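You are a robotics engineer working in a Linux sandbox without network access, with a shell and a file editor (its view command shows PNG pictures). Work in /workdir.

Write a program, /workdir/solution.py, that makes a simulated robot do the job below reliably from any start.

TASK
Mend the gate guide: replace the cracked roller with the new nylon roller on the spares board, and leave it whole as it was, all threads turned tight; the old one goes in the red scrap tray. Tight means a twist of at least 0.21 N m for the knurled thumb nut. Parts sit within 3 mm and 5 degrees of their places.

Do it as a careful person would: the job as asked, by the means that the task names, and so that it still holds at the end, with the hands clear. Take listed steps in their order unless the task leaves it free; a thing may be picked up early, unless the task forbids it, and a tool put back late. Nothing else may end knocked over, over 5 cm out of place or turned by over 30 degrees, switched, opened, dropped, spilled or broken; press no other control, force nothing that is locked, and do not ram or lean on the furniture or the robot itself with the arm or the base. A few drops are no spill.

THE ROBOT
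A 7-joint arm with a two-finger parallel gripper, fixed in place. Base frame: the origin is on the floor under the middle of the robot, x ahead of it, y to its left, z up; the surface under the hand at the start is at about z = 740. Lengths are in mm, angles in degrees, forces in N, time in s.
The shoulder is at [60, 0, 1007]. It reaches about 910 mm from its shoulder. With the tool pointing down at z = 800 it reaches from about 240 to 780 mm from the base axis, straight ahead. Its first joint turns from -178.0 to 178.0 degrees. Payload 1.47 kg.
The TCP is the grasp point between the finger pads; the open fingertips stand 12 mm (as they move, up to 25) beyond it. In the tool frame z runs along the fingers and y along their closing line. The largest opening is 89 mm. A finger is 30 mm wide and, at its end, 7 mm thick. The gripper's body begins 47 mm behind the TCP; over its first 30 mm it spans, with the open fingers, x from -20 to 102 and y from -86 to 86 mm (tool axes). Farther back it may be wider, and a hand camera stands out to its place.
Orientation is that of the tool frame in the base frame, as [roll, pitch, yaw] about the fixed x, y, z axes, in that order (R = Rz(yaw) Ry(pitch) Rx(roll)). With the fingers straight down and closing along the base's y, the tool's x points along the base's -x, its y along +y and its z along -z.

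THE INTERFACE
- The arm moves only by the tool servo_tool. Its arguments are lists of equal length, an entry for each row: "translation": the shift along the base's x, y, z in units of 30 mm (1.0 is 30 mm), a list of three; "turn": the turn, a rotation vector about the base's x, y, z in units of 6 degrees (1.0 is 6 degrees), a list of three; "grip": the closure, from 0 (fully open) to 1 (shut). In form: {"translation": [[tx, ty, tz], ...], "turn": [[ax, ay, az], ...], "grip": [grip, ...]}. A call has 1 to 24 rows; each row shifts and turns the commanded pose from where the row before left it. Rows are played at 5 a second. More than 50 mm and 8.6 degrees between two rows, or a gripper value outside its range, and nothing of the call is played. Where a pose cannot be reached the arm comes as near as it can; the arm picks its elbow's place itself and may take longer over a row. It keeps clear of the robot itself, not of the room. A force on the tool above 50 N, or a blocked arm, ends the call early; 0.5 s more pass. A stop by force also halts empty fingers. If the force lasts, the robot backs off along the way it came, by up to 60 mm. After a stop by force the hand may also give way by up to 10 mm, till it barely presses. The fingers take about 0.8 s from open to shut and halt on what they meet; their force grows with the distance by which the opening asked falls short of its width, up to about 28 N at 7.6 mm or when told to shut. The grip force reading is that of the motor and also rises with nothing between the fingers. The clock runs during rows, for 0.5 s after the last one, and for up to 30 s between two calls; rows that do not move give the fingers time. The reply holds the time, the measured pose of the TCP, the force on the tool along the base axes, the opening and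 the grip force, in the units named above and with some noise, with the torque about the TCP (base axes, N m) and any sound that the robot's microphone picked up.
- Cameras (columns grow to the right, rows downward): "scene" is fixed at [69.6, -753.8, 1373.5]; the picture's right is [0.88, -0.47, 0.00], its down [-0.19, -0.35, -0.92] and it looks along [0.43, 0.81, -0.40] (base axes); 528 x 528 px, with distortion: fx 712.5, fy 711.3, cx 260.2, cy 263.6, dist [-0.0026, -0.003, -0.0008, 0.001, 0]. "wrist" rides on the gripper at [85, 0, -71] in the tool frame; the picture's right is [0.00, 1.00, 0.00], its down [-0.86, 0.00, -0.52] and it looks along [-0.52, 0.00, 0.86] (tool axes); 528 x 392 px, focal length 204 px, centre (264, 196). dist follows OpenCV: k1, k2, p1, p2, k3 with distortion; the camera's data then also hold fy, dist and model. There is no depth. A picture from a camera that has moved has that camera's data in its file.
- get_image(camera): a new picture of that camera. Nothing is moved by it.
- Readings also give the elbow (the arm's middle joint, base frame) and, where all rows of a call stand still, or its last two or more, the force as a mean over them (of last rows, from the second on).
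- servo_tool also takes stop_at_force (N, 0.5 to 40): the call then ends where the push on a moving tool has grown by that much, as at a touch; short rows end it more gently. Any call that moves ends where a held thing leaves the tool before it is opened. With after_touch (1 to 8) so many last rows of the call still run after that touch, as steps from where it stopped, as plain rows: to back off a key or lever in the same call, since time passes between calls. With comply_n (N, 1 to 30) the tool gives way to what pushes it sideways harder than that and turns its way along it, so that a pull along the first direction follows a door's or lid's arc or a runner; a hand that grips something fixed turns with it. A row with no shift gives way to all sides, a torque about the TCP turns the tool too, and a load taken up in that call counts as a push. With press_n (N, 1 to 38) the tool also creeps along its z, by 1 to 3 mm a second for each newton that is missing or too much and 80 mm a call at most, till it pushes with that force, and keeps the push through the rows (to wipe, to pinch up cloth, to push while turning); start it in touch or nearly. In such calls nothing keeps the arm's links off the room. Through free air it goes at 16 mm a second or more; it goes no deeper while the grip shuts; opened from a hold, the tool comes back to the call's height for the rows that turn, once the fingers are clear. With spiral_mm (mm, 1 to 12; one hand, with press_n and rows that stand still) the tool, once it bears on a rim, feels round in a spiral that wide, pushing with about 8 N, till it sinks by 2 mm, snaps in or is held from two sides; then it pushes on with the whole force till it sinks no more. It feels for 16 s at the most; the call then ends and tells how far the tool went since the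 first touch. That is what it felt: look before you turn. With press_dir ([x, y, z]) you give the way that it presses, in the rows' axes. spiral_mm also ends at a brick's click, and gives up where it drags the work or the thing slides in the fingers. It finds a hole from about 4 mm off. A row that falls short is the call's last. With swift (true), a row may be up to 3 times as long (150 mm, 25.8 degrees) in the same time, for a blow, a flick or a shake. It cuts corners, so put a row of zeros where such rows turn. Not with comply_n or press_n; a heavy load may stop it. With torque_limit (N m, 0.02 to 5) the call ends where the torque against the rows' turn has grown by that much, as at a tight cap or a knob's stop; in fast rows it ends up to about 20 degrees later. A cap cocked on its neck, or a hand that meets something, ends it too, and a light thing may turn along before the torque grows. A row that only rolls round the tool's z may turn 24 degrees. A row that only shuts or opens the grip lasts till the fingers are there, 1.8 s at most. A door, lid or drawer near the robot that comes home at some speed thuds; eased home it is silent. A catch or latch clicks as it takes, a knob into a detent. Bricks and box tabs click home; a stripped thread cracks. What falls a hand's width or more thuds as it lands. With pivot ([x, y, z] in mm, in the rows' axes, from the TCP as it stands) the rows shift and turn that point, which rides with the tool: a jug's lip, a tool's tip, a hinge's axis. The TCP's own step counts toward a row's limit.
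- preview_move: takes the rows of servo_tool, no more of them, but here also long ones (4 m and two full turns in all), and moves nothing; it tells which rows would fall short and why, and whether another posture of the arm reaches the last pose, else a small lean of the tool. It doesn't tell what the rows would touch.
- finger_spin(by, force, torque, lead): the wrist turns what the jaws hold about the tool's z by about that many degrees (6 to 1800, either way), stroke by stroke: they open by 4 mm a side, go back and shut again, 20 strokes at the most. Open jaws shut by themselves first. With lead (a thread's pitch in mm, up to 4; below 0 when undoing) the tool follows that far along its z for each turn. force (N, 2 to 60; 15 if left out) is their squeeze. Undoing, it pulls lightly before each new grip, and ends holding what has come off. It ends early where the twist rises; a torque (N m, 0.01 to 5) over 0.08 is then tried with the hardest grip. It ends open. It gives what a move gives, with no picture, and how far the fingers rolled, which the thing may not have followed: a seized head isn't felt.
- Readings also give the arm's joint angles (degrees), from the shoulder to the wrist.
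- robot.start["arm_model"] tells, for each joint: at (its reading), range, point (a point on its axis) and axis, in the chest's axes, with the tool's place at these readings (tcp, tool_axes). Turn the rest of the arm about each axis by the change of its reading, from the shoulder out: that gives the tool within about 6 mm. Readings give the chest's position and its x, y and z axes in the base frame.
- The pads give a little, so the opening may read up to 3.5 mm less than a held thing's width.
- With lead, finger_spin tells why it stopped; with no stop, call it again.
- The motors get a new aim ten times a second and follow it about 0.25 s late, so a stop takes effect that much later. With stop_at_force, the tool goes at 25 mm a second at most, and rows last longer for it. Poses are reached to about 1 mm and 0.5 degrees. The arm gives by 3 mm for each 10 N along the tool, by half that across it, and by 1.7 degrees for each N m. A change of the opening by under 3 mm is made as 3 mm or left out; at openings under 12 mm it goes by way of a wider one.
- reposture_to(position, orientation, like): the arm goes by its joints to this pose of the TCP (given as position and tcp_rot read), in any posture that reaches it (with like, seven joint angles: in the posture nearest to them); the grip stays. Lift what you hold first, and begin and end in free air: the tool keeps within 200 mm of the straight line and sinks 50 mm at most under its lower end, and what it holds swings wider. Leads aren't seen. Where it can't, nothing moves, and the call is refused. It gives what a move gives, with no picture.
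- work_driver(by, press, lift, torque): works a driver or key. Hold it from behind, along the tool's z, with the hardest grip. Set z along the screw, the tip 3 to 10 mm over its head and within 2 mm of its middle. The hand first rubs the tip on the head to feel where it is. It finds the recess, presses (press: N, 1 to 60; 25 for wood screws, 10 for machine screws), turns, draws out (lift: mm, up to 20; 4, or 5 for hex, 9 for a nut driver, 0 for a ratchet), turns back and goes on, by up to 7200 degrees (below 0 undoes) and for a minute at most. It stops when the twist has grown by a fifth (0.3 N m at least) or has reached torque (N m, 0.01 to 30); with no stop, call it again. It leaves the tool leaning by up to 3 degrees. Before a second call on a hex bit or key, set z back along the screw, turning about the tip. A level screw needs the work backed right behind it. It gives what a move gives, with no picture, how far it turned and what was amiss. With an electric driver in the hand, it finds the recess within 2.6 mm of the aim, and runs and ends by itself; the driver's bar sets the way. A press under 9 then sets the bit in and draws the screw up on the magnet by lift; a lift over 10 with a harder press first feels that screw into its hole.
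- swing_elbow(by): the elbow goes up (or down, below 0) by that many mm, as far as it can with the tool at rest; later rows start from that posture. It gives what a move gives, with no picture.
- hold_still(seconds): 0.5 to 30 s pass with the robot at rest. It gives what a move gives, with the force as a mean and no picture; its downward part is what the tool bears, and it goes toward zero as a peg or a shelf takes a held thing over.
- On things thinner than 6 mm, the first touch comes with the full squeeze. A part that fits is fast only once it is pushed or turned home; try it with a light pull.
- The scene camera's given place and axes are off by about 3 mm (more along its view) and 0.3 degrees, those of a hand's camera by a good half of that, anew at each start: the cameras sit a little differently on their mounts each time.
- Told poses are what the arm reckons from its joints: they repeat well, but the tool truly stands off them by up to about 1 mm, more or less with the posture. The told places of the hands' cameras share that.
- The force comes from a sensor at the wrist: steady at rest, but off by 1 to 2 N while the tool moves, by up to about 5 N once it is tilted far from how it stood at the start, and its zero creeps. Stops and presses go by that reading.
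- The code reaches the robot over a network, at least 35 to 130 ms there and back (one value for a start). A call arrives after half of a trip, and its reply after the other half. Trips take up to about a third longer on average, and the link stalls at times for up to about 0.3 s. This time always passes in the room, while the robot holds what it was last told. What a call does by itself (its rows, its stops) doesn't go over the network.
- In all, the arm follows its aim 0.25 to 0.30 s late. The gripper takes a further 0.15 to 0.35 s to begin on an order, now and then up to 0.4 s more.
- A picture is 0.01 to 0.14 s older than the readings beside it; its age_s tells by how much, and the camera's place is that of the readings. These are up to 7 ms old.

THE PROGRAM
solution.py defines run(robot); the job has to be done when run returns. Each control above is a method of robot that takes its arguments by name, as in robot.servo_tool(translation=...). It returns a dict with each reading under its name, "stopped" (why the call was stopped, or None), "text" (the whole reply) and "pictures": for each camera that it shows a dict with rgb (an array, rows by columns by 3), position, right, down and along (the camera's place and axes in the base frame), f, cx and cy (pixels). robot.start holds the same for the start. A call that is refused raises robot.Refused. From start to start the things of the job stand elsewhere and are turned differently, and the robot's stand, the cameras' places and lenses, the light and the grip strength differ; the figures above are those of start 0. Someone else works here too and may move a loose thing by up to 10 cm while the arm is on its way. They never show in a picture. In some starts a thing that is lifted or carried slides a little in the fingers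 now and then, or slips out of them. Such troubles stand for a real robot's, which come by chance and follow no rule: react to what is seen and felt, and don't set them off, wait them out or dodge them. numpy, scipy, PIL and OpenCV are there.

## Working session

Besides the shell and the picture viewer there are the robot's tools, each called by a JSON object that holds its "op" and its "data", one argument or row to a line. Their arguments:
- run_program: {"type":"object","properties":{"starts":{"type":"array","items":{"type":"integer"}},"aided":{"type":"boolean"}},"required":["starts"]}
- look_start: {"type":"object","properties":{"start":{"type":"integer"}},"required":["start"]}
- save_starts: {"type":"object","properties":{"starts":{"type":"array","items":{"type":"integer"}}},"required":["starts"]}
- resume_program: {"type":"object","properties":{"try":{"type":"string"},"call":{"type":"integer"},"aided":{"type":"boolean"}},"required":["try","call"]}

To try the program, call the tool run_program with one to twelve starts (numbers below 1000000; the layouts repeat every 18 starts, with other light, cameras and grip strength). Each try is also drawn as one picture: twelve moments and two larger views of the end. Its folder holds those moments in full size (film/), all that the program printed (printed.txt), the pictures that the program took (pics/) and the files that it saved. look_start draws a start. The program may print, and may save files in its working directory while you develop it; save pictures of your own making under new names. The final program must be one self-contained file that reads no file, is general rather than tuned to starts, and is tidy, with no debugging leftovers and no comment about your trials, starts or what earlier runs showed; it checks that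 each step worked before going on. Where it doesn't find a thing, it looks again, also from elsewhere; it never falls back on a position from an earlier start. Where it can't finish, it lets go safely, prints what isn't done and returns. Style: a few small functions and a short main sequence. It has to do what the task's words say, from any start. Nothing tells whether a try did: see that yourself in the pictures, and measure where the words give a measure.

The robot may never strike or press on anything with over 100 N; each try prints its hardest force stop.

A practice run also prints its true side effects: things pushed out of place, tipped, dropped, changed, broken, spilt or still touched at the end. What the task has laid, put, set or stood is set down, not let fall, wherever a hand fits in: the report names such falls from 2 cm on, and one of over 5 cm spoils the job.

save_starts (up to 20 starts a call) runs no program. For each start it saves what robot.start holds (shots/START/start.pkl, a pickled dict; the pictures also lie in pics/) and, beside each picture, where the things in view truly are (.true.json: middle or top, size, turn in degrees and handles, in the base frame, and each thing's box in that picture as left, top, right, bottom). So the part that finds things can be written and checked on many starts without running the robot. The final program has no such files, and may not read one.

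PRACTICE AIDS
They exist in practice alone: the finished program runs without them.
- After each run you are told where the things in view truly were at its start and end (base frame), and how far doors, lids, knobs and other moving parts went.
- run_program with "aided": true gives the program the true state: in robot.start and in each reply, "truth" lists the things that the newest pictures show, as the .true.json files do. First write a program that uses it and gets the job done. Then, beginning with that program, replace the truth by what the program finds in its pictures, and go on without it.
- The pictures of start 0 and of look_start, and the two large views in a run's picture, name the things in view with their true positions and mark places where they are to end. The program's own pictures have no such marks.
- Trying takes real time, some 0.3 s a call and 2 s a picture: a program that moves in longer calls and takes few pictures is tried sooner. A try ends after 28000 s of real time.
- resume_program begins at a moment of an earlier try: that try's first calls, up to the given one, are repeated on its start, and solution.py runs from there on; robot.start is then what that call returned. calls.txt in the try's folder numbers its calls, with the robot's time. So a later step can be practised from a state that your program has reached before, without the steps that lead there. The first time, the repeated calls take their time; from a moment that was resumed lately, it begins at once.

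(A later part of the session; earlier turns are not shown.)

View /workdir/pics/z1.png

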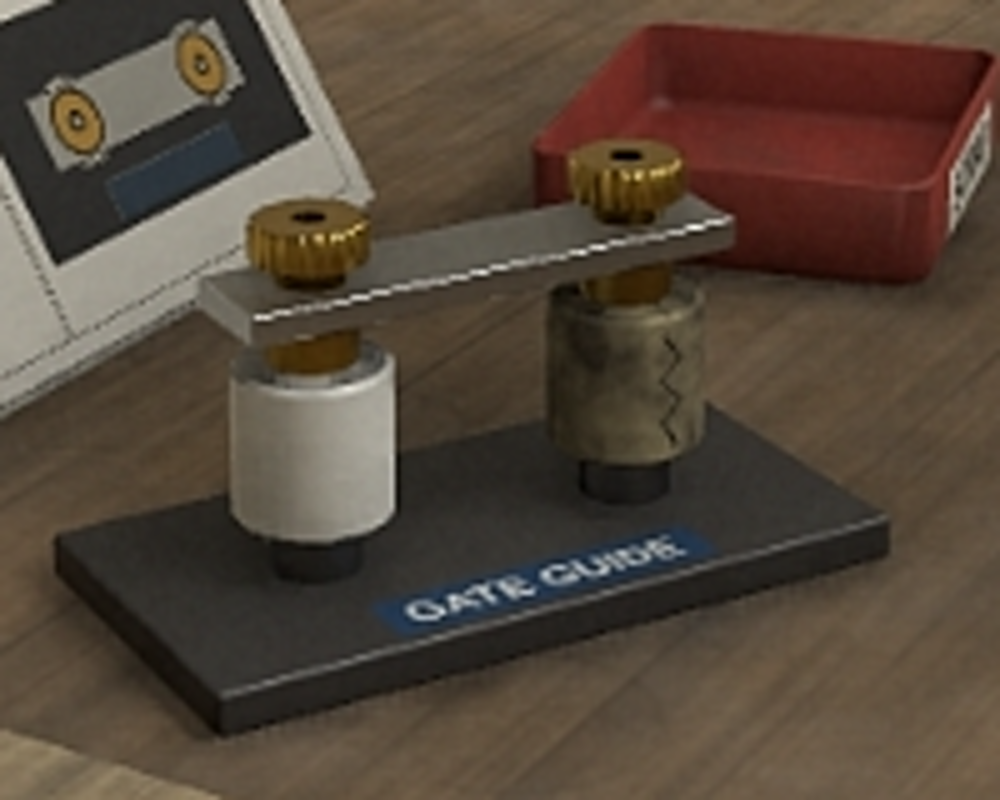

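View /workdir/pics/z2.png

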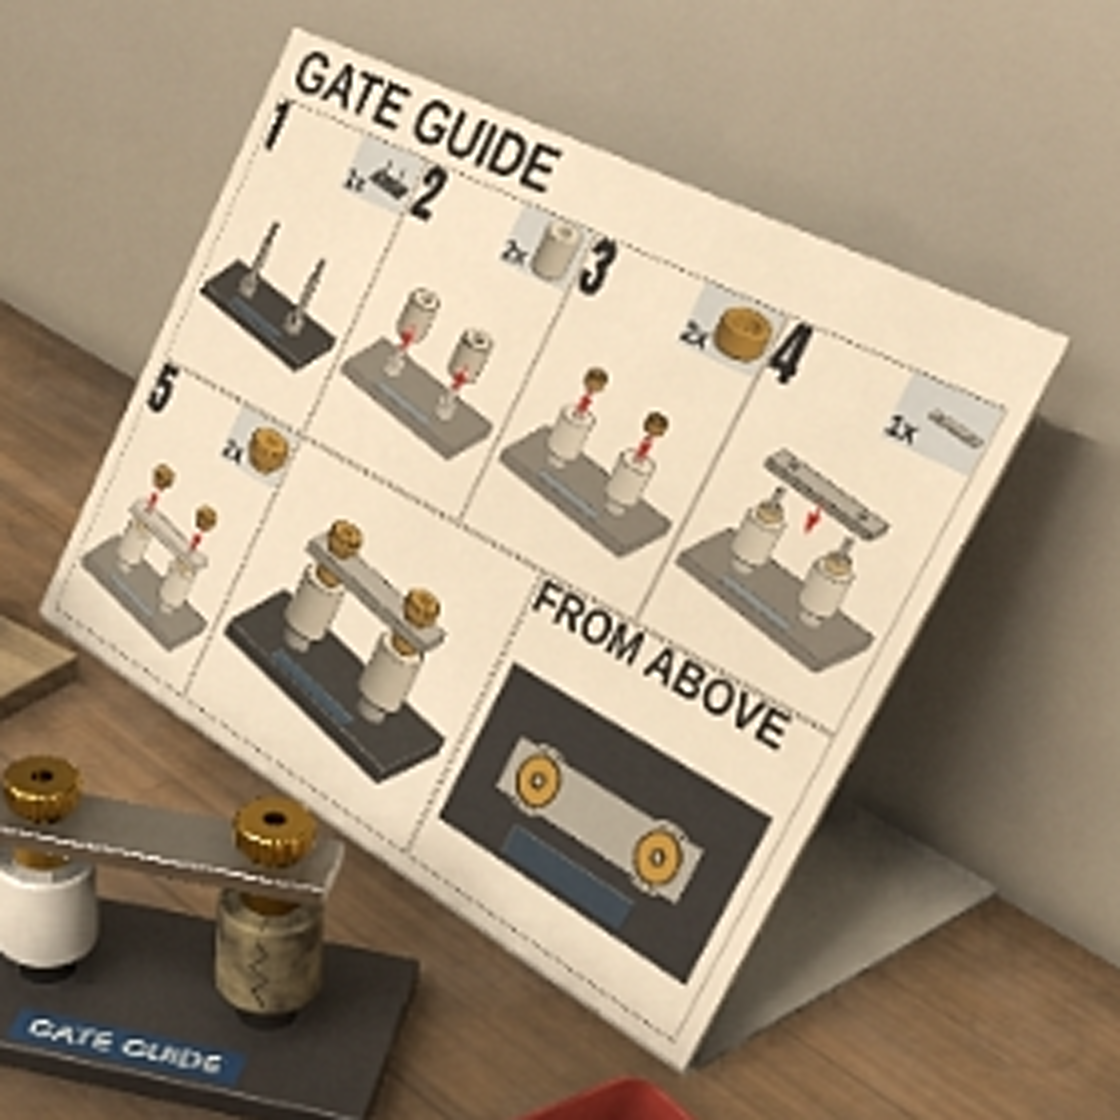

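```bash
mkdir -p /workdir/dev; cd /workdir; cat > dev/base.py <<'EOF'
import numpy as np, cv2, pickle, math
from scipy.spatial.transform import Rotation as Rot

def wrap(a): return (a+180)%360-180
def down(yaw):
    c,s=math.cos(math.radians(yaw)),math.sin(math.radians(yaw))
    return np.array([[c,s,0],[s,-c,0],[0,0,-1.]])
def tip(w): return 12+math.sqrt(55**2-(w/2-9)**2)-42.04
class Arm:
    def __init__(s,robot):
        s.r=robot; s.n=0; s.take(robot.start); s.w=s.last['gripper_width']; s.log=[]
    def take(s,rep):
        s.last=rep
        s.p=np.array(rep['position'],float); s.R=Rot.from_euler('xyz',rep['tcp_rot'],degrees=True).as_matrix()
        y=math.degrees(math.atan2(s.R[1,0],s.R[0,0]))
        ref=math.degrees(math.atan2(s.p[1],s.p[0]-60))-rep['joint angles'][6]
        s.yaw=ref+wrap(y-ref)
        return rep
    def say(s,tag=''):
        r=s.last
        print(tag,'t',r['time'],'p',r['position'],'rot',r['tcp_rot'],'F',r['wrist_force'],'M',r['moment'],'w',r['gripper_width'],r['finger_force'],'j',r['joint angles'],'STOP' if r['stopped'] else '',r['stopped'] or '')
    def g(s): return float(np.clip(1-s.w/89,0,1))
    def move(s,p=None,yaw=None,step=40,w=None,**kw):
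        if w is not None: s.w=w
        p=s.p if p is None else np.array(p,float); yaw=s.yaw if yaw is None else yaw
        d=p-s.p; dy=yaw-s.yaw
        n=max(1,int(math.ceil(max(np.linalg.norm(d)/step,abs(dy)/8))))
        R0=s.R; tilt=Rot.from_matrix(down(s.yaw)@s.R.T).as_rotvec(degrees=True)
        Rs=[Rot.from_euler('z',dy*i/n,degrees=True)*Rot.from_rotvec(tilt*i/n,degrees=True) for i in range(n+1)]
        T=[(d/n/30).tolist()]*n; A=[((Rs[i+1]*Rs[i].inv()).as_rotvec(degrees=True)/6).tolist() for i in range(n)]
        for i in range(0,n,24):
            s.take(s.r.servo_tool(translation=T[i:i+24],turn=A[i:i+24],grip=[s.g()]*len(T[i:i+24]),**kw))
            if s.last['stopped']: break
        return s.last
    def grip(s,w):
        s.w=w
        return s.take(s.r.servo_tool(translation=[[0,0,0]],turn=[[0,0,0]],grip=[s.g()]))
    def pic(s,tag='',cam='wrist'):
        r=s.r.get_image(camera=cam)
        p=dict(r['pictures'][cam]); p['tcp']=s.p.copy(); p['R']=s.R.copy(); p['tag']=tag; p['truth']=r.get('truth'); p['w']=s.last['gripper_width']
        pickle.dump(p,open(f'p{s.n:03d}_{tag}.pkl','wb')); s.n+=1
        return p
EOF
cat > dev/e1.py <<'EOF'
def run(robot):
    a=Arm(robot); T=robot.start['truth']
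    print(type(T)); 
    if isinstance(T,dict): T=T['things']
    print(T)
    f=lambda n:[t for t in T if t['name']==n]
    base=f('gate guide base')[0]; c=np.array(base['centre'][:2]); yaw=base['yaw']
    u=np.array([math.cos(math.radians(yaw)),math.sin(math.radians(yaw))]); v=np.array([u[1],-u[0]])
    A=c+45*u
    a.say('start')
    r=a.move([*c,1000],yaw); a.say('above'); print(r['text']); print(r.keys(), r['pictures'].keys())
    r=robot.get_image(camera='wrist'); print(r['text'], r.keys())
    a.pic('high')
    a.move([*c,1000],yaw); a.say('again')
    a.move([*c,900],yaw); a.say('mid'); a.pic('mid')
    a.move([*(c-60*u),890],yaw); a.say('mid'); a.pic('mid2')
    a.move([*c,900],yaw-90); a.say('mid'); a.pic('side')
    a.move([*A,890],yaw); a.say('A'); a.pic('overA')
    a.move([*A,890],yaw,w=48); a.say('A')
    a.move([*A,831+tip(30)],yaw,step=15); a.say('A'); a.pic('atA')
    r=a.take(robot.finger_spin(by=-360,lead=-1.25,torque=0.6)); print(r['text']); a.pic('spun')
    print(r['truth'])
    for i in range(2):
        r=a.take(robot.finger_spin(by=-1800,lead=-1.25)); print(r['text']); a.pic('spun')
        print([t for t in a.pic('s')['truth'] if 'nut' in t['name']])
        if r['gripper_width']<31: break
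EOF
cat dev/base.py dev/e1.py > solution.py
```

```text
(no output)
```

{"op": "run_program", "data": {
  "starts": [0],
  "aided": true
}}

```text
start 0: the program ran to its end; ended at 170 s after 23 calls; force stops 0; side effects: none; picture: runs/002_start0/film.png
truly, at the start (base frame, mm): gate guide base middle [610.0, 250.0, 789.0], turned -60.0 degrees; nylon roller middle [587.0, 289.0, 786.0], turned -60.0 degrees; roller spacer middle [587.0, 289.0, 812.0], turned -60.0 degrees; nylon roller middle [633.0, 547.0, 775.0], turned -29.0 degrees; roller spacer middle [632.0, 211.0, 812.0], turned -60.0 degrees; guide bridge middle [610.0, 250.0, 823.0], turned -60.0 degrees; knurled thumb nut middle [587.0, 289.0, 835.0], turned -60.0 degrees; knurled thumb nut middle [632.0, 211.0, 835.0], turned -60.0 degrees; cracked roller middle [632.0, 211.0, 786.0], turned -60.0 degrees; guide scrap top [664.0, 22.0, 744.0], turned -82.0 degrees; red scrap tray middle [664.0, 22.0, 757.0], turned -82.0 degrees
truly, at the end (base frame, mm): gate guide base middle [610.0, 250.0, 789.0], turned -60.0 degrees; nylon roller middle [587.0, 289.0, 786.0], turned -60.0 degrees; roller spacer middle [587.0, 289.0, 812.0], turned -60.0 degrees; nylon roller middle [633.0, 547.0, 775.0], turned -29.0 degrees; roller spacer middle [632.0, 211.0, 812.0], turned -60.0 degrees; guide bridge middle [610.0, 250.0, 823.0], turned -60.0 degrees; knurled thumb nut middle [587.0, 289.0, 835.0], turned -60.0 degrees; knurled thumb nut middle [632.0, 211.0, 841.0], turned 20.0 degrees; cracked roller middle [632.0, 211.0, 786.0], turned -60.0 degrees; guide scrap top [664.0, 22.0, 744.0], turned -82.0 degrees; red scrap tray middle [664.0, 22.0, 757.0], turned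 -82.0 degrees; leaflet middle [900.0, 310.0, 873.0], turned -90.0 degrees; spares board middle [673.0, 550.0, 747.0], turned -98.0 degrees
50.0, 823.0], 'size': [136.0, 32.0, 8.0], 'yaw': -60.0, 'tilt': 0, 'foot_top_z': [819.0, 827.0]}, {'name': 'knurled thumb nut', 'centre': [587.0, 289.0, 835.0], 'size': [30.0, 30.0, 16.0], 'yaw': -60.0, 'tilt': 0, 'foot_top_z': [827.0, 843.0]}, {'name': 'knurled thumb nut', 'centre': [632.0, 211.0, 836.0], 'size': [30.0, 30.0, 16.0], 'yaw': -60.0, 'tilt': 0, 'foot_top_z': [828.0, 844.0]}, {'name': 'cracked roller', 'centre': [632.0, 211.0, 786.0], 'size': [40.0, 40.0, 40.0], 'yaw': -60.0, 'tilt': 0, 'foot_top_z': [766.0, 806.0]}, {'name': 'guide scrap', 'top': [664.0, 22.0, 744.0], 'size': [144.0, 124.0], 'yaw': -82.0}, {'name': 'red scrap tray', 'centre': [664.0, 22.0, 757.0], 'size': [150.0, 130.0, 35.0], 'yaw': -82.0, 'tilt': 0, 'foot_top_z': [740.0, 775.0]}, {'name': 'leaflet', 'centre': [900.0, 310.0, 873.0], 'size': [420.0, 193.0, 265.0], 'yaw': -90.0, 'tilt': 0, 'foot_top_z': [740.0, 1005.0]}, {'name': 'spares board', 'centre': [673.0, 550.0, 747.0], 'size': [200.0, 200.0, 15.0], 'yaw': -98.0, 'tilt': 0, 'foot_top_z': [740.0, 755.0]}]
time: 106.4
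position: [632.2, 210.5, 859.0]
tcp_rot: [179.4, 0.2, -159.9]
wrist_force: [0.3, -0.3, -0.3]
mean force: [0.24, -0.16, -0.35]
moment: [0.05, 0.05, 0.01]
gripper_width: 44.8
finger_force: 0.1
joint angles: [-12.2, 40.7, 42.7, 88.6, -29.4, 62.2, -162.7]
elbow: [283.0, -12.0, 1204.1]
chest position: [0.2, -0.0, 1007.1]
chest axes: [[1.0, 0.0, 0.0], [0.0, 1.0, 0.0], [0.0, 0.0, 1.0]]
fingers rolled: -800.0
strokes: 5
[{'name': 'knurled thumb nut', 'centre': [587.0, 289.0, 835.0], 'size': [30.0, 30.0, 16.0], 'yaw': -60.0, 'tilt': 0, 'foot_top_z': [827.0, 843.0]}, {'name': 'knurled thumb nut', 'centre': [632.0, 211.0, 839.0], 'size': [30.0, 30.0, 16.0], 'yaw': 20.0, 'tilt': 0, 'foot_top_z': [831.0, 847.0]}]
time: 169.6
position: [632.6, 211.0, 860.9]
tcp_rot: [179.9, -0.3, -159.9]
wrist_force: [0.2, -0.6, -0.2]
mean force: [0.17, -0.43, -0.32]
moment: [0.08, 0.02, 0.0]
gripper_width: 44.8
finger_force: 0.1
joint angles: [-9.6, 39.8, 39.5, 87.9, -27.2, 62.5, -164.0]
elbow: [281.0, -4.0, 1206.0]
chest position: [0.2, -0.0, 1007.1]
chest axes: [[1.0, 0.0, 0.0], [0.0, 1.0, 0.0], [0.0, 0.0, 1.0]]
fingers rolled: -720.0
strokes: 5
[{'name': 'knurled thumb nut', 'centre': [587.0, 289.0, 835.0], 'size': [30.0, 30.0, 16.0], 'yaw': -60.0, 'tilt': 0, 'foot_top_z': [827.0, 843.0]}, {'name': 'knurled thumb nut', 'centre': [632.0, 211.0, 841.0], 'size': [30.0, 30.0, 16.0], 'yaw': 20.0, 'tilt': 0, 'foot_top_z': [833.0, 849.0]}]
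```

```bash
cd /workdir; ls runs/002_start0 runs/002_start0/*/; cut -c1-400 runs/002_start0/printed.txt; cat runs/002_start0/calls.txt | cut -c1-200
```

```text
runs/002_start0:
calls.txt
film
film.png
p000_high.pkl
p001_mid.pkl
p002_mid2.pkl
p003_side.pkl
p004_overA.pkl
p005_atA.pkl
p006_spun.pkl
p007_spun.pkl
p008_s.pkl
p009_spun.pkl
p010_s.pkl
pics
printed.txt
solution.py

runs/002_start0/film/:
00_0s.png
01_6s.png
02_6s.png
03_14s.png
04_14s.png
05_43s.png
06_43s.png
07_106s.png
08_106s.png
09_170s.png
10_170s.png
11_170s.png

runs/002_start0/pics/:
000_scene.json
000_scene.png
000_wrist.json
000_wrist.png
002_wrist.json
002_wrist.png
003_wrist.json
003_wrist.png
007_wrist.json
007_wrist.png
009_wrist.json
009_wrist.png
011_wrist.json
011_wrist.png
014_wrist.json
014_wrist.png
017_wrist.json
017_wrist.png
020_wrist.json
020_wrist.png
023_wrist.json
023_wrist.png
024_wrist.json
024_wrist.png
027_wrist.json
027_wrist.png
028_wrist.json
028_wrist.png
<class 'list'>
[{'name': 'gate guide base', 'centre': [610.0, 250.0, 789.0], 'size': [190.0, 100.0, 98.0], 'yaw': -60.0, 'tilt': 0, 'foot_top_z': [740.0, 838.0]}, {'name': 'nylon roller', 'centre': [587.0, 289.0, 786.0], 'size': [40.0, 40.0, 40.0], 'yaw': -60.0, 'tilt': 0, 'foot_top_z': [766.0, 806.0]}, {'name': 'roller spacer', 'centre': [587.0, 289.0, 812.0], 'size': [24.0, 24.0, 12.0], 'yaw': -60.0, 'tilt': 0
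start t 0.0 p [453.5, -96.4, 1098.0] rot [180.0, 0.0, -179.9] F [0.0, 0.0, 0.0] M [0.0, 0.0, 0.0] w 89.0 0.0 j [-41.0, -15.3, 23.1, 109.9, 6.0, 84.3, 160.7]  
above t 3.8 p [609.7, 249.9, 1000.9] rot [179.8, 0.0, -60.2] F [0.1, 0.0, 0.6] M [-0.01, -0.01, 0.0] w 89.0 0.1 j [-5.7, 32.8, 43.9, 75.2, -22.3, 80.8, 97.3]  
time: 3.8
position: [609.7, 249.9, 1000.9]
tcp_rot: [179.8, 0.0, -60.2]
wrist_force: [0.1, 0.0, 0.6]
moment: [-0.01, -0.01, 0.0]
gripper_width: 89.0
finger_force: 0.1
joint angles: [-5.7, 32.8, 43.9, 75.2, -22.3, 80.8, 97.3]
elbow: [253.0, 17.0, 1233.0]
joints allow a turn about the tool's z of: [80.0, -290.0]
chest position: [0.2, -0.0, 1007.1]
chest axes: [[1.0, 0.0001, 0.0], [-0.0001, 1.0, 0.0], [0.0, 0.0, 1.0]]
dict_keys(['stopped', 'text', 'time', 'position', 'tcp_rot', 'wrist_force', 'moment', 'gripper_width', 'finger_force', 'joint angles', 'elbow', "joints allow a turn about the tool's z of", 'chest position', 'chest axes', 'truth', 'pictures']) dict_keys([])
taken dict_keys(['stopped', 'text', 'taken', 'truth', 'pictures'])
again t 4.8 p [609.9, 249.8, 999.8] rot [-179.8, 0.3, -59.7] F [-0.2, 0.1, -0.1] M [-0.01, -0.04, 0.0] w 89.0 0.0 j [-6.3, 32.5, 44.1, 76.0, -22.0, 79.9, 96.7]  
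mid t 6.2 p [608.9, 250.8, 899.5] rot [-179.9, -0.2, -60.0] F [0.1, 0.1, 0.0] M [-0.02, 0.01, 0.01] w 89.0 0.0 j [-7.5, 36.1, 42.4, 87.9, -26.0, 66.0, 100.1]  
mid t 7.3 p [581.7, 300.7, 890.6] rot [-179.8, -0.4, -60.1] F [0.0, -0.3, -0.3] M [0.03, -0.01, 0.01] w 89.0 0.0 j [-1.9, 36.2, 41.9, 89.0, -26.3, 64.7, 105.9]  
mid t 10.4 p [609.9, 250.9, 900.1] rot [179.6, 0.3, -150.2] F [-0.2, -0.3, -0.3] M [0.04, -0.05, 0.02] w 89.0 0.0 j [21.8, 29.1, 3.2, 88.8, -1.2, 61.9, 175.4]  
A t 13.6 p [632.7, 212.2, 890.5] rot [180.0, 0.0, -59.8] F [0.0, -0.4, -0.2] M [0.07, 0.0, 0.0] w 89.0 0.0 j [8.1, 32.0, 15.8, 86.9, -9.4, 62.3, 85.7]  
A t 15.2 p [632.2, 210.8, 890.3] rot [180.0, 0.0, -59.9] F [0.2, 0.1, -0.1] M [-0.01, 0.03, 0.01] w 48.0 0.1 j [8.0, 31.8, 15.7, 87.3, -9.3, 62.2, 85.7]  
A t 16.5 p [632.7, 210.9, 855.0] rot [179.9, 0.0, -59.9] F [0.4, -0.3, 0.1] M [0.03, 0.05, 0.01] w 48.0 0.2 j [8.4, 34.3, 15.0, 89.4, -9.9, 57.7, 86.1]  
time: 42.7
position: [632.6, 210.1, 856.0]
tcp_rot: [179.8, 0.2, 120.0]
wrist_force: [0.1, 0.0, 0.0]
mean force: [0.24, -0.12, -0.07]
moment: [0.0, 0.02, 0.01]
gripper_width: 44.8
finger_force: 0.1
joint angles: [-9.4, 39.5, 38.8, 88.9, -27.3, 61.1, -83.6]
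elbow: [281.0, -3.0, 1206.9]
chest position: [0.2, -0.0, 1007.1]
chest axes: [[1.0, 0.0, 0.0], [0.0, 1.0, 0.0], [0.0, 0.0, 1.0]]
fingers rolled: -360.0
strokes: 3
[{'name': 'gate guide base', 'centre': [610.0, 250.0, 789.0], 'size': [190.0, 100.0, 98.0], 'yaw': -60.0, 'tilt': 0, 'foot_top_z': [740.0, 838.0]}, {'name': 'nylon roller', 'centre': [587.0, 289.0, 786.0], 'size': [40.0, 40.0, 40.0], 'yaw': -60.0, 'tilt': 0, 'foot_top_z': [766.0, 806.0]}, {'name': 'roller spacer', 'centre': [587.0, 289.0, 812.0], 'size': [24.0, 24.0, 12.0], 'yaw': -60.0, 'tilt': 0
time: 106.4
position: [632.2, 210.5, 859.0]
tcp_rot: [179.4, 0.2, -159.9]
wrist_force: [0.3, -0.3, -0.3]
mean force: [0.24, -0.16, -0.35]
moment: [0.05, 0.05, 0.01]
gripper_width: 44.8
finger_force: 0.1
joint angles: [-12.2, 40.7, 42.7, 88.6, -29.4, 62.2, -162.7]
elbow: [283.0, -12.0, 1204.1]
chest position: [0.2, -0.0, 1007.1]
chest axes: [[1.0, 0.0, 0.0], [0.0, 1.0, 0.0], [0.0, 0.0, 1.0]]
fingers rolled: -800.0
strokes: 5
[{'name': 'knurled thumb nut', 'centre': [587.0, 289.0, 835.0], 'size': [30.0, 30.0, 16.0], 'yaw': -60.0, 'tilt': 0, 'foot_top_z': [827.0, 843.0]}, {'name': 'knurled thumb nut', 'centre': [632.0, 211.0, 839.0], 'size': [30.0, 30.0, 16.0], 'yaw': 20.0, 'tilt': 0, 'foot_top_z': [831.0, 847.0]}]
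time: 169.6
position: [632.6, 211.0, 860.9]
tcp_rot: [179.9, -0.3, -159.9]
wrist_force: [0.2, -0.6, -0.2]
mean force: [0.17, -0.43, -0.32]
moment: [0.08, 0.02, 0.0]
gripper_width: 44.8
finger_force: 0.1
joint angles: [-9.6, 39.8, 39.5, 87.9, -27.2, 62.5, -164.0]
elbow: [281.0, -4.0, 1206.0]
chest position: [0.2, -0.0, 1007.1]
chest axes: [[1.0, 0.0, 0.0], [0.0, 1.0, 0.0], [0.0, 0.0, 1.0]]
fingers rolled: -720.0
strokes: 5
[{'name': 'knurled thumb nut', 'centre': [587.0, 289.0, 835.0], 'size': [30.0, 30.0, 16.0], 'yaw': -60.0, 'tilt': 0, 'foot_top_z': [827.0, 843.0]}, {'name': 'knurled thumb nut', 'centre': [632.0, 211.0, 841.0], 'size': [30.0, 30.0, 16.0], 'yaw': 20.0, 'tilt': 0, 'foot_top_z': [833.0, 849.0]}]
1 3.8 s servo_tool
2 3.9 s get_image
3 4.0 s get_image
4 4.8 s servo_tool
5 6.2 s servo_tool
6 6.3 s get_image
7 7.3 s servo_tool
8 7.4 s get_image
9 10.4 s servo_tool
10 10.5 s get_image
11 13.6 s servo_tool
12 13.6 s get_image
13 15.2 s servo_tool
14 16.5 s servo_tool
15 16.5 s get_image
16 42.7 s finger_spin
17 42.8 s get_image
18 106.4 s finger_spin
19 106.5 s get_image
20 106.5 s get_image
21 169.6 s finger_spin
22 169.7 s get_image
23 169.8 s get_image
```

View /workdir/runs/002_start0/film.png

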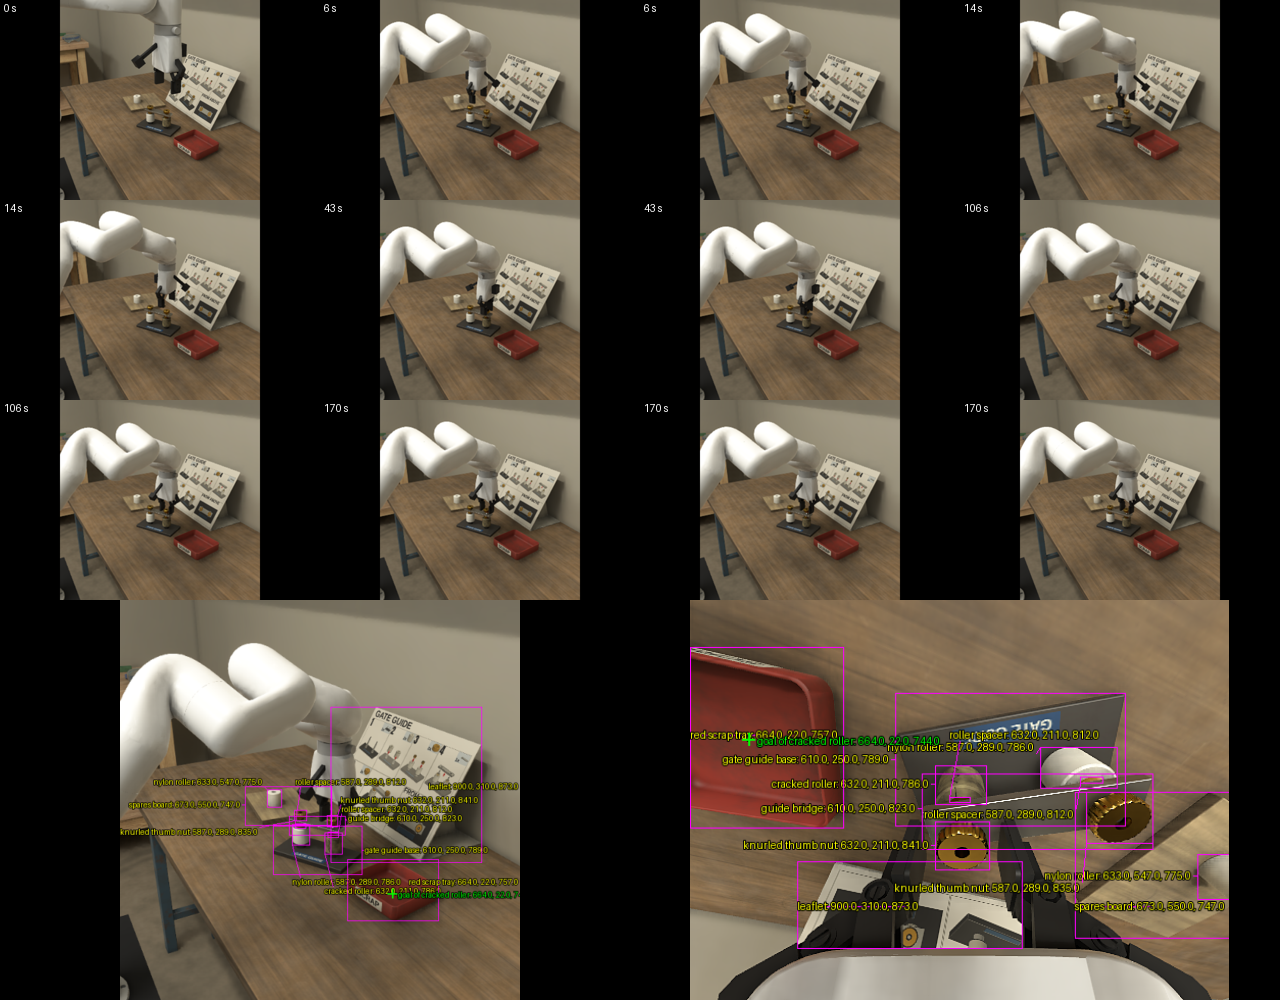

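```bash
cd /workdir; cat > dev/mont.py <<'EOF'
import sys,pickle,cv2,numpy as np,glob
def mont(files,out,cols=2,s=1.5,crop=None):
    L=[]
    for f in files:
        im=pickle.load(open(f,'rb'))['rgb'][:,:,::-1].copy() if f.endswith('pkl') else cv2.imread(f)
        if crop: im=im[crop[1]:crop[3],crop[0]:crop[2]]
        im=cv2.resize(im,None,fx=s,fy=s,interpolation=cv2.INTER_CUBIC)
        cv2.putText(im,'/'.join(f.split('/')[-2:])[-34:-4],(3,12),0,0.4,(0,255,255),1)
        L.append(im)
    while len(L)%cols: L.append(L[0]*0)
    cv2.imwrite(out,np.vstack([np.hstack(L[i:i+cols]) for i in range(0,len(L),cols)]))
if __name__=='__main__':
    out,cols,s,crop=sys.argv[1:5]
    mont(sys.argv[5:],out,int(cols),float(s),None if crop=='-' else [int(x) for x in crop.split(',')])
EOF
python3 dev/mont.py pics/a.png 2 1.5 - runs/002_start0/p00[0-5]*.pkl
```

```text
(no output)
```

View /workdir/pics/a.png

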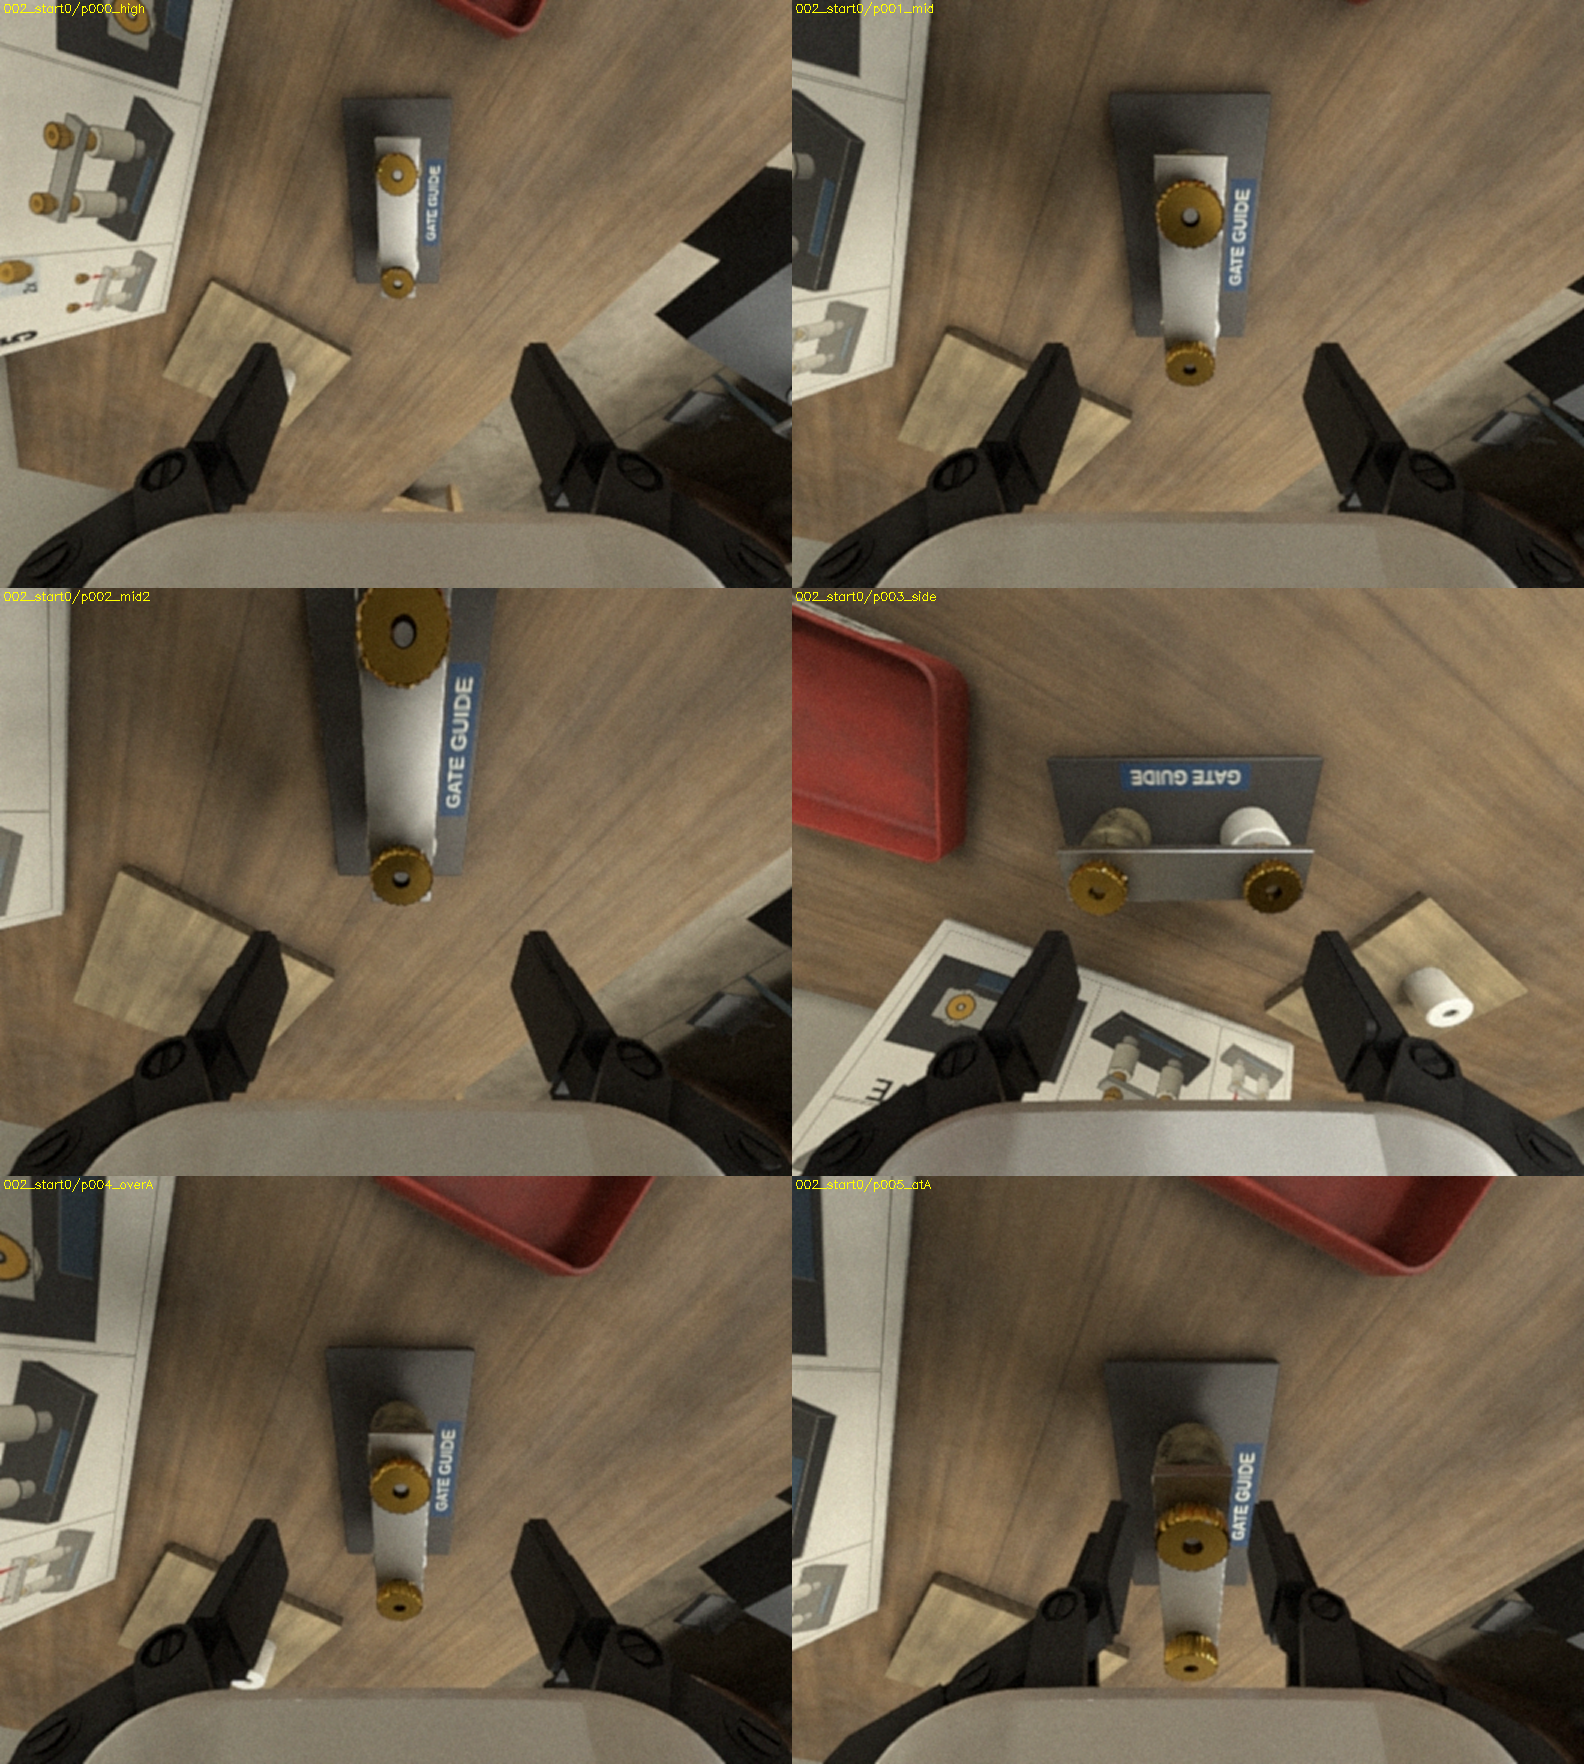

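```bash
cd /workdir; cat > dev/e2.py <<'EOF'
def run(robot):
    a=Arm(robot); 
    a.move([480,150,900],-60,w=30); a.say('go')
    def rel(d,t=(0,0,0),n=1,pad=0,tag=''):
        p0=a.p.copy()
        a.take(robot.servo_tool(translation=[list(np.array(d)/30/n)]*n+[[0,0,0]]*pad,turn=[list(np.array(t)/6/n)]*n+[[0,0,0]]*pad,grip=[a.g()]*(n+pad)))
        print(tag,d,t,n,pad,'->',np.round(a.p-p0,1),a.p,a.last['tcp_rot'],a.last['wrist_force'],a.last.get('mean force'),a.last['joint angles'][2])
    for i in range(3): rel([0,0,0])
    rel([0,0,0],n=10)
    for i in range(4): rel([.3,0,0])
    for i in range(4): rel([-.3,0,0])
    for i in range(4): rel([0,.3,0])
    for i in range(4): rel([0,-.3,0])
    for i in range(2): rel([0,0,-20]); rel([0,0,0])
    for i in range(2): rel([0,0,20],n=4,pad=3); rel([0,0,0])
    for i in range(2): rel([50,0,0],n=4,pad=3); rel([-50,0,0],n=4,pad=3)
    for i in range(2): rel([0,50,0],n=4,pad=3); rel([0,-50,0],n=4,pad=3)
    for w in (30,50,89):
        a.move([480,150,790],-60,w=w); a.say('low')
        r=a.move([480,150,745],step=3,stop_at_force=3); a.say('touch'); print(r['text'].split('\n')[0:2], 740+tip(w))
        r=a.take(robot.hold_still(seconds=0.5)); a.say('still'); 
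        rel([0,0,0]); rel([0,0,2]); rel([0,0,2])
    print(r['text'])
EOF
cat dev/base.py dev/e2.py > solution.py
```

```text
(no output)
```

{"op": "run_program", "data": {
  "starts": [0],
  "aided": true
}}

```text
start 0: the program ran to its end; ended at 72 s after 55 calls; force stops 0; side effects: none; picture: runs/003_start0/film.png
truly, at the start (base frame, mm): gate guide base middle [610.0, 250.0, 789.0], turned -60.0 degrees; nylon roller middle [587.0, 289.0, 786.0], turned -60.0 degrees; roller spacer middle [587.0, 289.0, 812.0], turned -60.0 degrees; nylon roller middle [633.0, 547.0, 775.0], turned -29.0 degrees; roller spacer middle [632.0, 211.0, 812.0], turned -60.0 degrees; guide bridge middle [610.0, 250.0, 823.0], turned -60.0 degrees; knurled thumb nut middle [587.0, 289.0, 835.0], turned -60.0 degrees; knurled thumb nut middle [632.0, 211.0, 835.0], turned -60.0 degrees; cracked roller middle [632.0, 211.0, 786.0], turned -60.0 degrees; guide scrap top [664.0, 22.0, 744.0], turned -82.0 degrees; red scrap tray middle [664.0, 22.0, 757.0], turned -82.0 degrees
truly, at the end (base frame, mm): gate guide base middle [610.0, 250.0, 789.0], turned -60.0 degrees; nylon roller middle [587.0, 289.0, 786.0], turned -60.0 degrees; roller spacer middle [632.0, 211.0, 812.0], turned -60.0 degrees; guide bridge middle [610.0, 250.0, 823.0], turned -60.0 degrees; knurled thumb nut middle [587.0, 289.0, 835.0], turned -60.0 degrees; knurled thumb nut middle [632.0, 211.0, 835.0], turned -60.0 degrees; cracked roller middle [632.0, 211.0, 786.0], turned -60.0 degrees; guide scrap top [664.0, 22.0, 744.0], turned -82.0 degrees; red scrap tray middle [664.0, 22.0, 757.0], turned -82.0 degrees; spares board middle [673.0, 550.0, 747.0], turned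 -98.0 degrees; leaflet middle [900.0, 310.0, 873.0], turned -90.0 degrees
.8
low t 56.5 p [479.9, 149.9, 790.0] rot [-179.9, 0.1, -60.2] F [0.1, -0.1, -0.4] M [0.01, 0.02, 0.01] w 50.6 0.0 j [-13.6, 15.5, 32.6, 133.4, -14.7, 34.2, 90.5]  
touch t 59.4 p [480.1, 149.8, 763.1] rot [180.0, 0.1, -60.2] F [0.0, 0.1, 0.4] M [0.0, 0.03, -0.01] w 50.6 0.1 j [-11.2, 19.8, 29.5, 133.4, -19.0, 30.5, 93.5] STOP stopped in row 12: the force on the tool changed by as much as was asked; the commanded pose now lies on the row's line, as far along as the tool got
['time: 59.4', 'position: [480.1, 149.8, 763.1]'] 762.5812884676915
still t 60.5 p [480.1, 149.7, 763.1] rot [-179.9, 0.1, -60.2] F [0.0, 0.0, 0.1] M [0.01, 0.03, 0.0] w 50.6 0.3 j [-11.2, 19.8, 29.5, 133.4, -18.9, 30.5, 93.5]  
 [0, 0, 0] (0, 0, 0) 1 0 -> [0. 0. 0.] [480.1 149.7 763.1] [-179.9, 0.1, -60.2] [0.1, -0.2, 0.2] [0.06, -0.04, 0.15] 29.5
 [0, 0, 2] (0, 0, 0) 1 0 -> [-0.3 -0.3  2.1] [479.8 149.4 765.2] [-179.9, 0.1, -60.2] [0.3, -0.2, -0.3] None 29.8
 [0, 0, 2] (0, 0, 0) 1 0 -> [0.2 0.  1.9] [480.  149.4 767.1] [-179.9, 0.1, -60.2] [0.1, -0.2, -0.2] None 30.0
low t 64.3 p [479.4, 150.3, 789.8] rot [179.9, -0.3, -60.2] F [0.2, 0.0, -0.2] M [-0.01, 0.03, 0.0] w 89.0 0.1 j [-12.5, 15.4, 31.8, 133.4, -14.9, 34.3, 90.9]  
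touch t 67.9 p [480.3, 150.8, 752.5] rot [-180.0, -0.2, -60.2] F [0.1, -0.3, 0.4] M [0.05, 0.01, 0.01] w 89.0 0.0 j [-9.2, 21.4, 27.5, 133.2, -20.7, 29.2, 95.0] STOP stopped in row 15: the force on the tool changed by as much as was asked; the commanded pose now lies on the row's line, as far along as the tool got
['time: 67.9', 'position: [480.3, 150.8, 752.5]'] 751.96892762259
still t 69.0 p [480.3, 150.8, 752.6] rot [179.9, -0.3, -60.1] F [-0.1, -0.4, 0.0] M [0.06, 0.01, 0.01] w 89.0 0.0 j [-9.2, 21.4, 27.5, 133.1, -20.7, 29.3, 95.1]  
 [0, 0, 0] (0, 0, 0) 1 0 -> [0. 0. 0.] [480.3 150.8 752.6] [179.9, -0.3, -60.1] [0.1, -0.2, 0.2] [-0.04, -0.16, 0.13] 27.5
 [0, 0, 2] (0, 0, 0) 1 0 -> [ 0.1 -0.4  2.1] [480.4 150.4 754.7] [179.9, -0.3, -60.2] [0.1, -0.1, -0.3] None 27.7
 [0, 0, 2] (0, 0, 0) 1 0 -> [-0.1  0.3  2. ] [480.3 150.7 756.7] [179.9, -0.3, -60.1] [0.1, 0.0, -0.4] None 27.9
time: 69.0
position: [480.3, 150.8, 752.6]
tcp_rot: [179.9, -0.3, -60.1]
wrist_force: [-0.1, -0.4, 0.0]
mean force: [-0.01, -0.28, 0.25]
moment: [0.06, 0.01, 0.01]
gripper_width: 89.0
finger_force: 0.0
joint angles: [-9.2, 21.4, 27.5, 133.1, -20.7, 29.3, 95.1]
elbow: [212.2, 0.2, 1263.0]
chest position: [0.2, -0.0, 1007.1]
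chest axes: [[1.0, 0.0, 0.0], [0.0, 1.0, 0.0], [0.0, 0.0, 1.0]]
```

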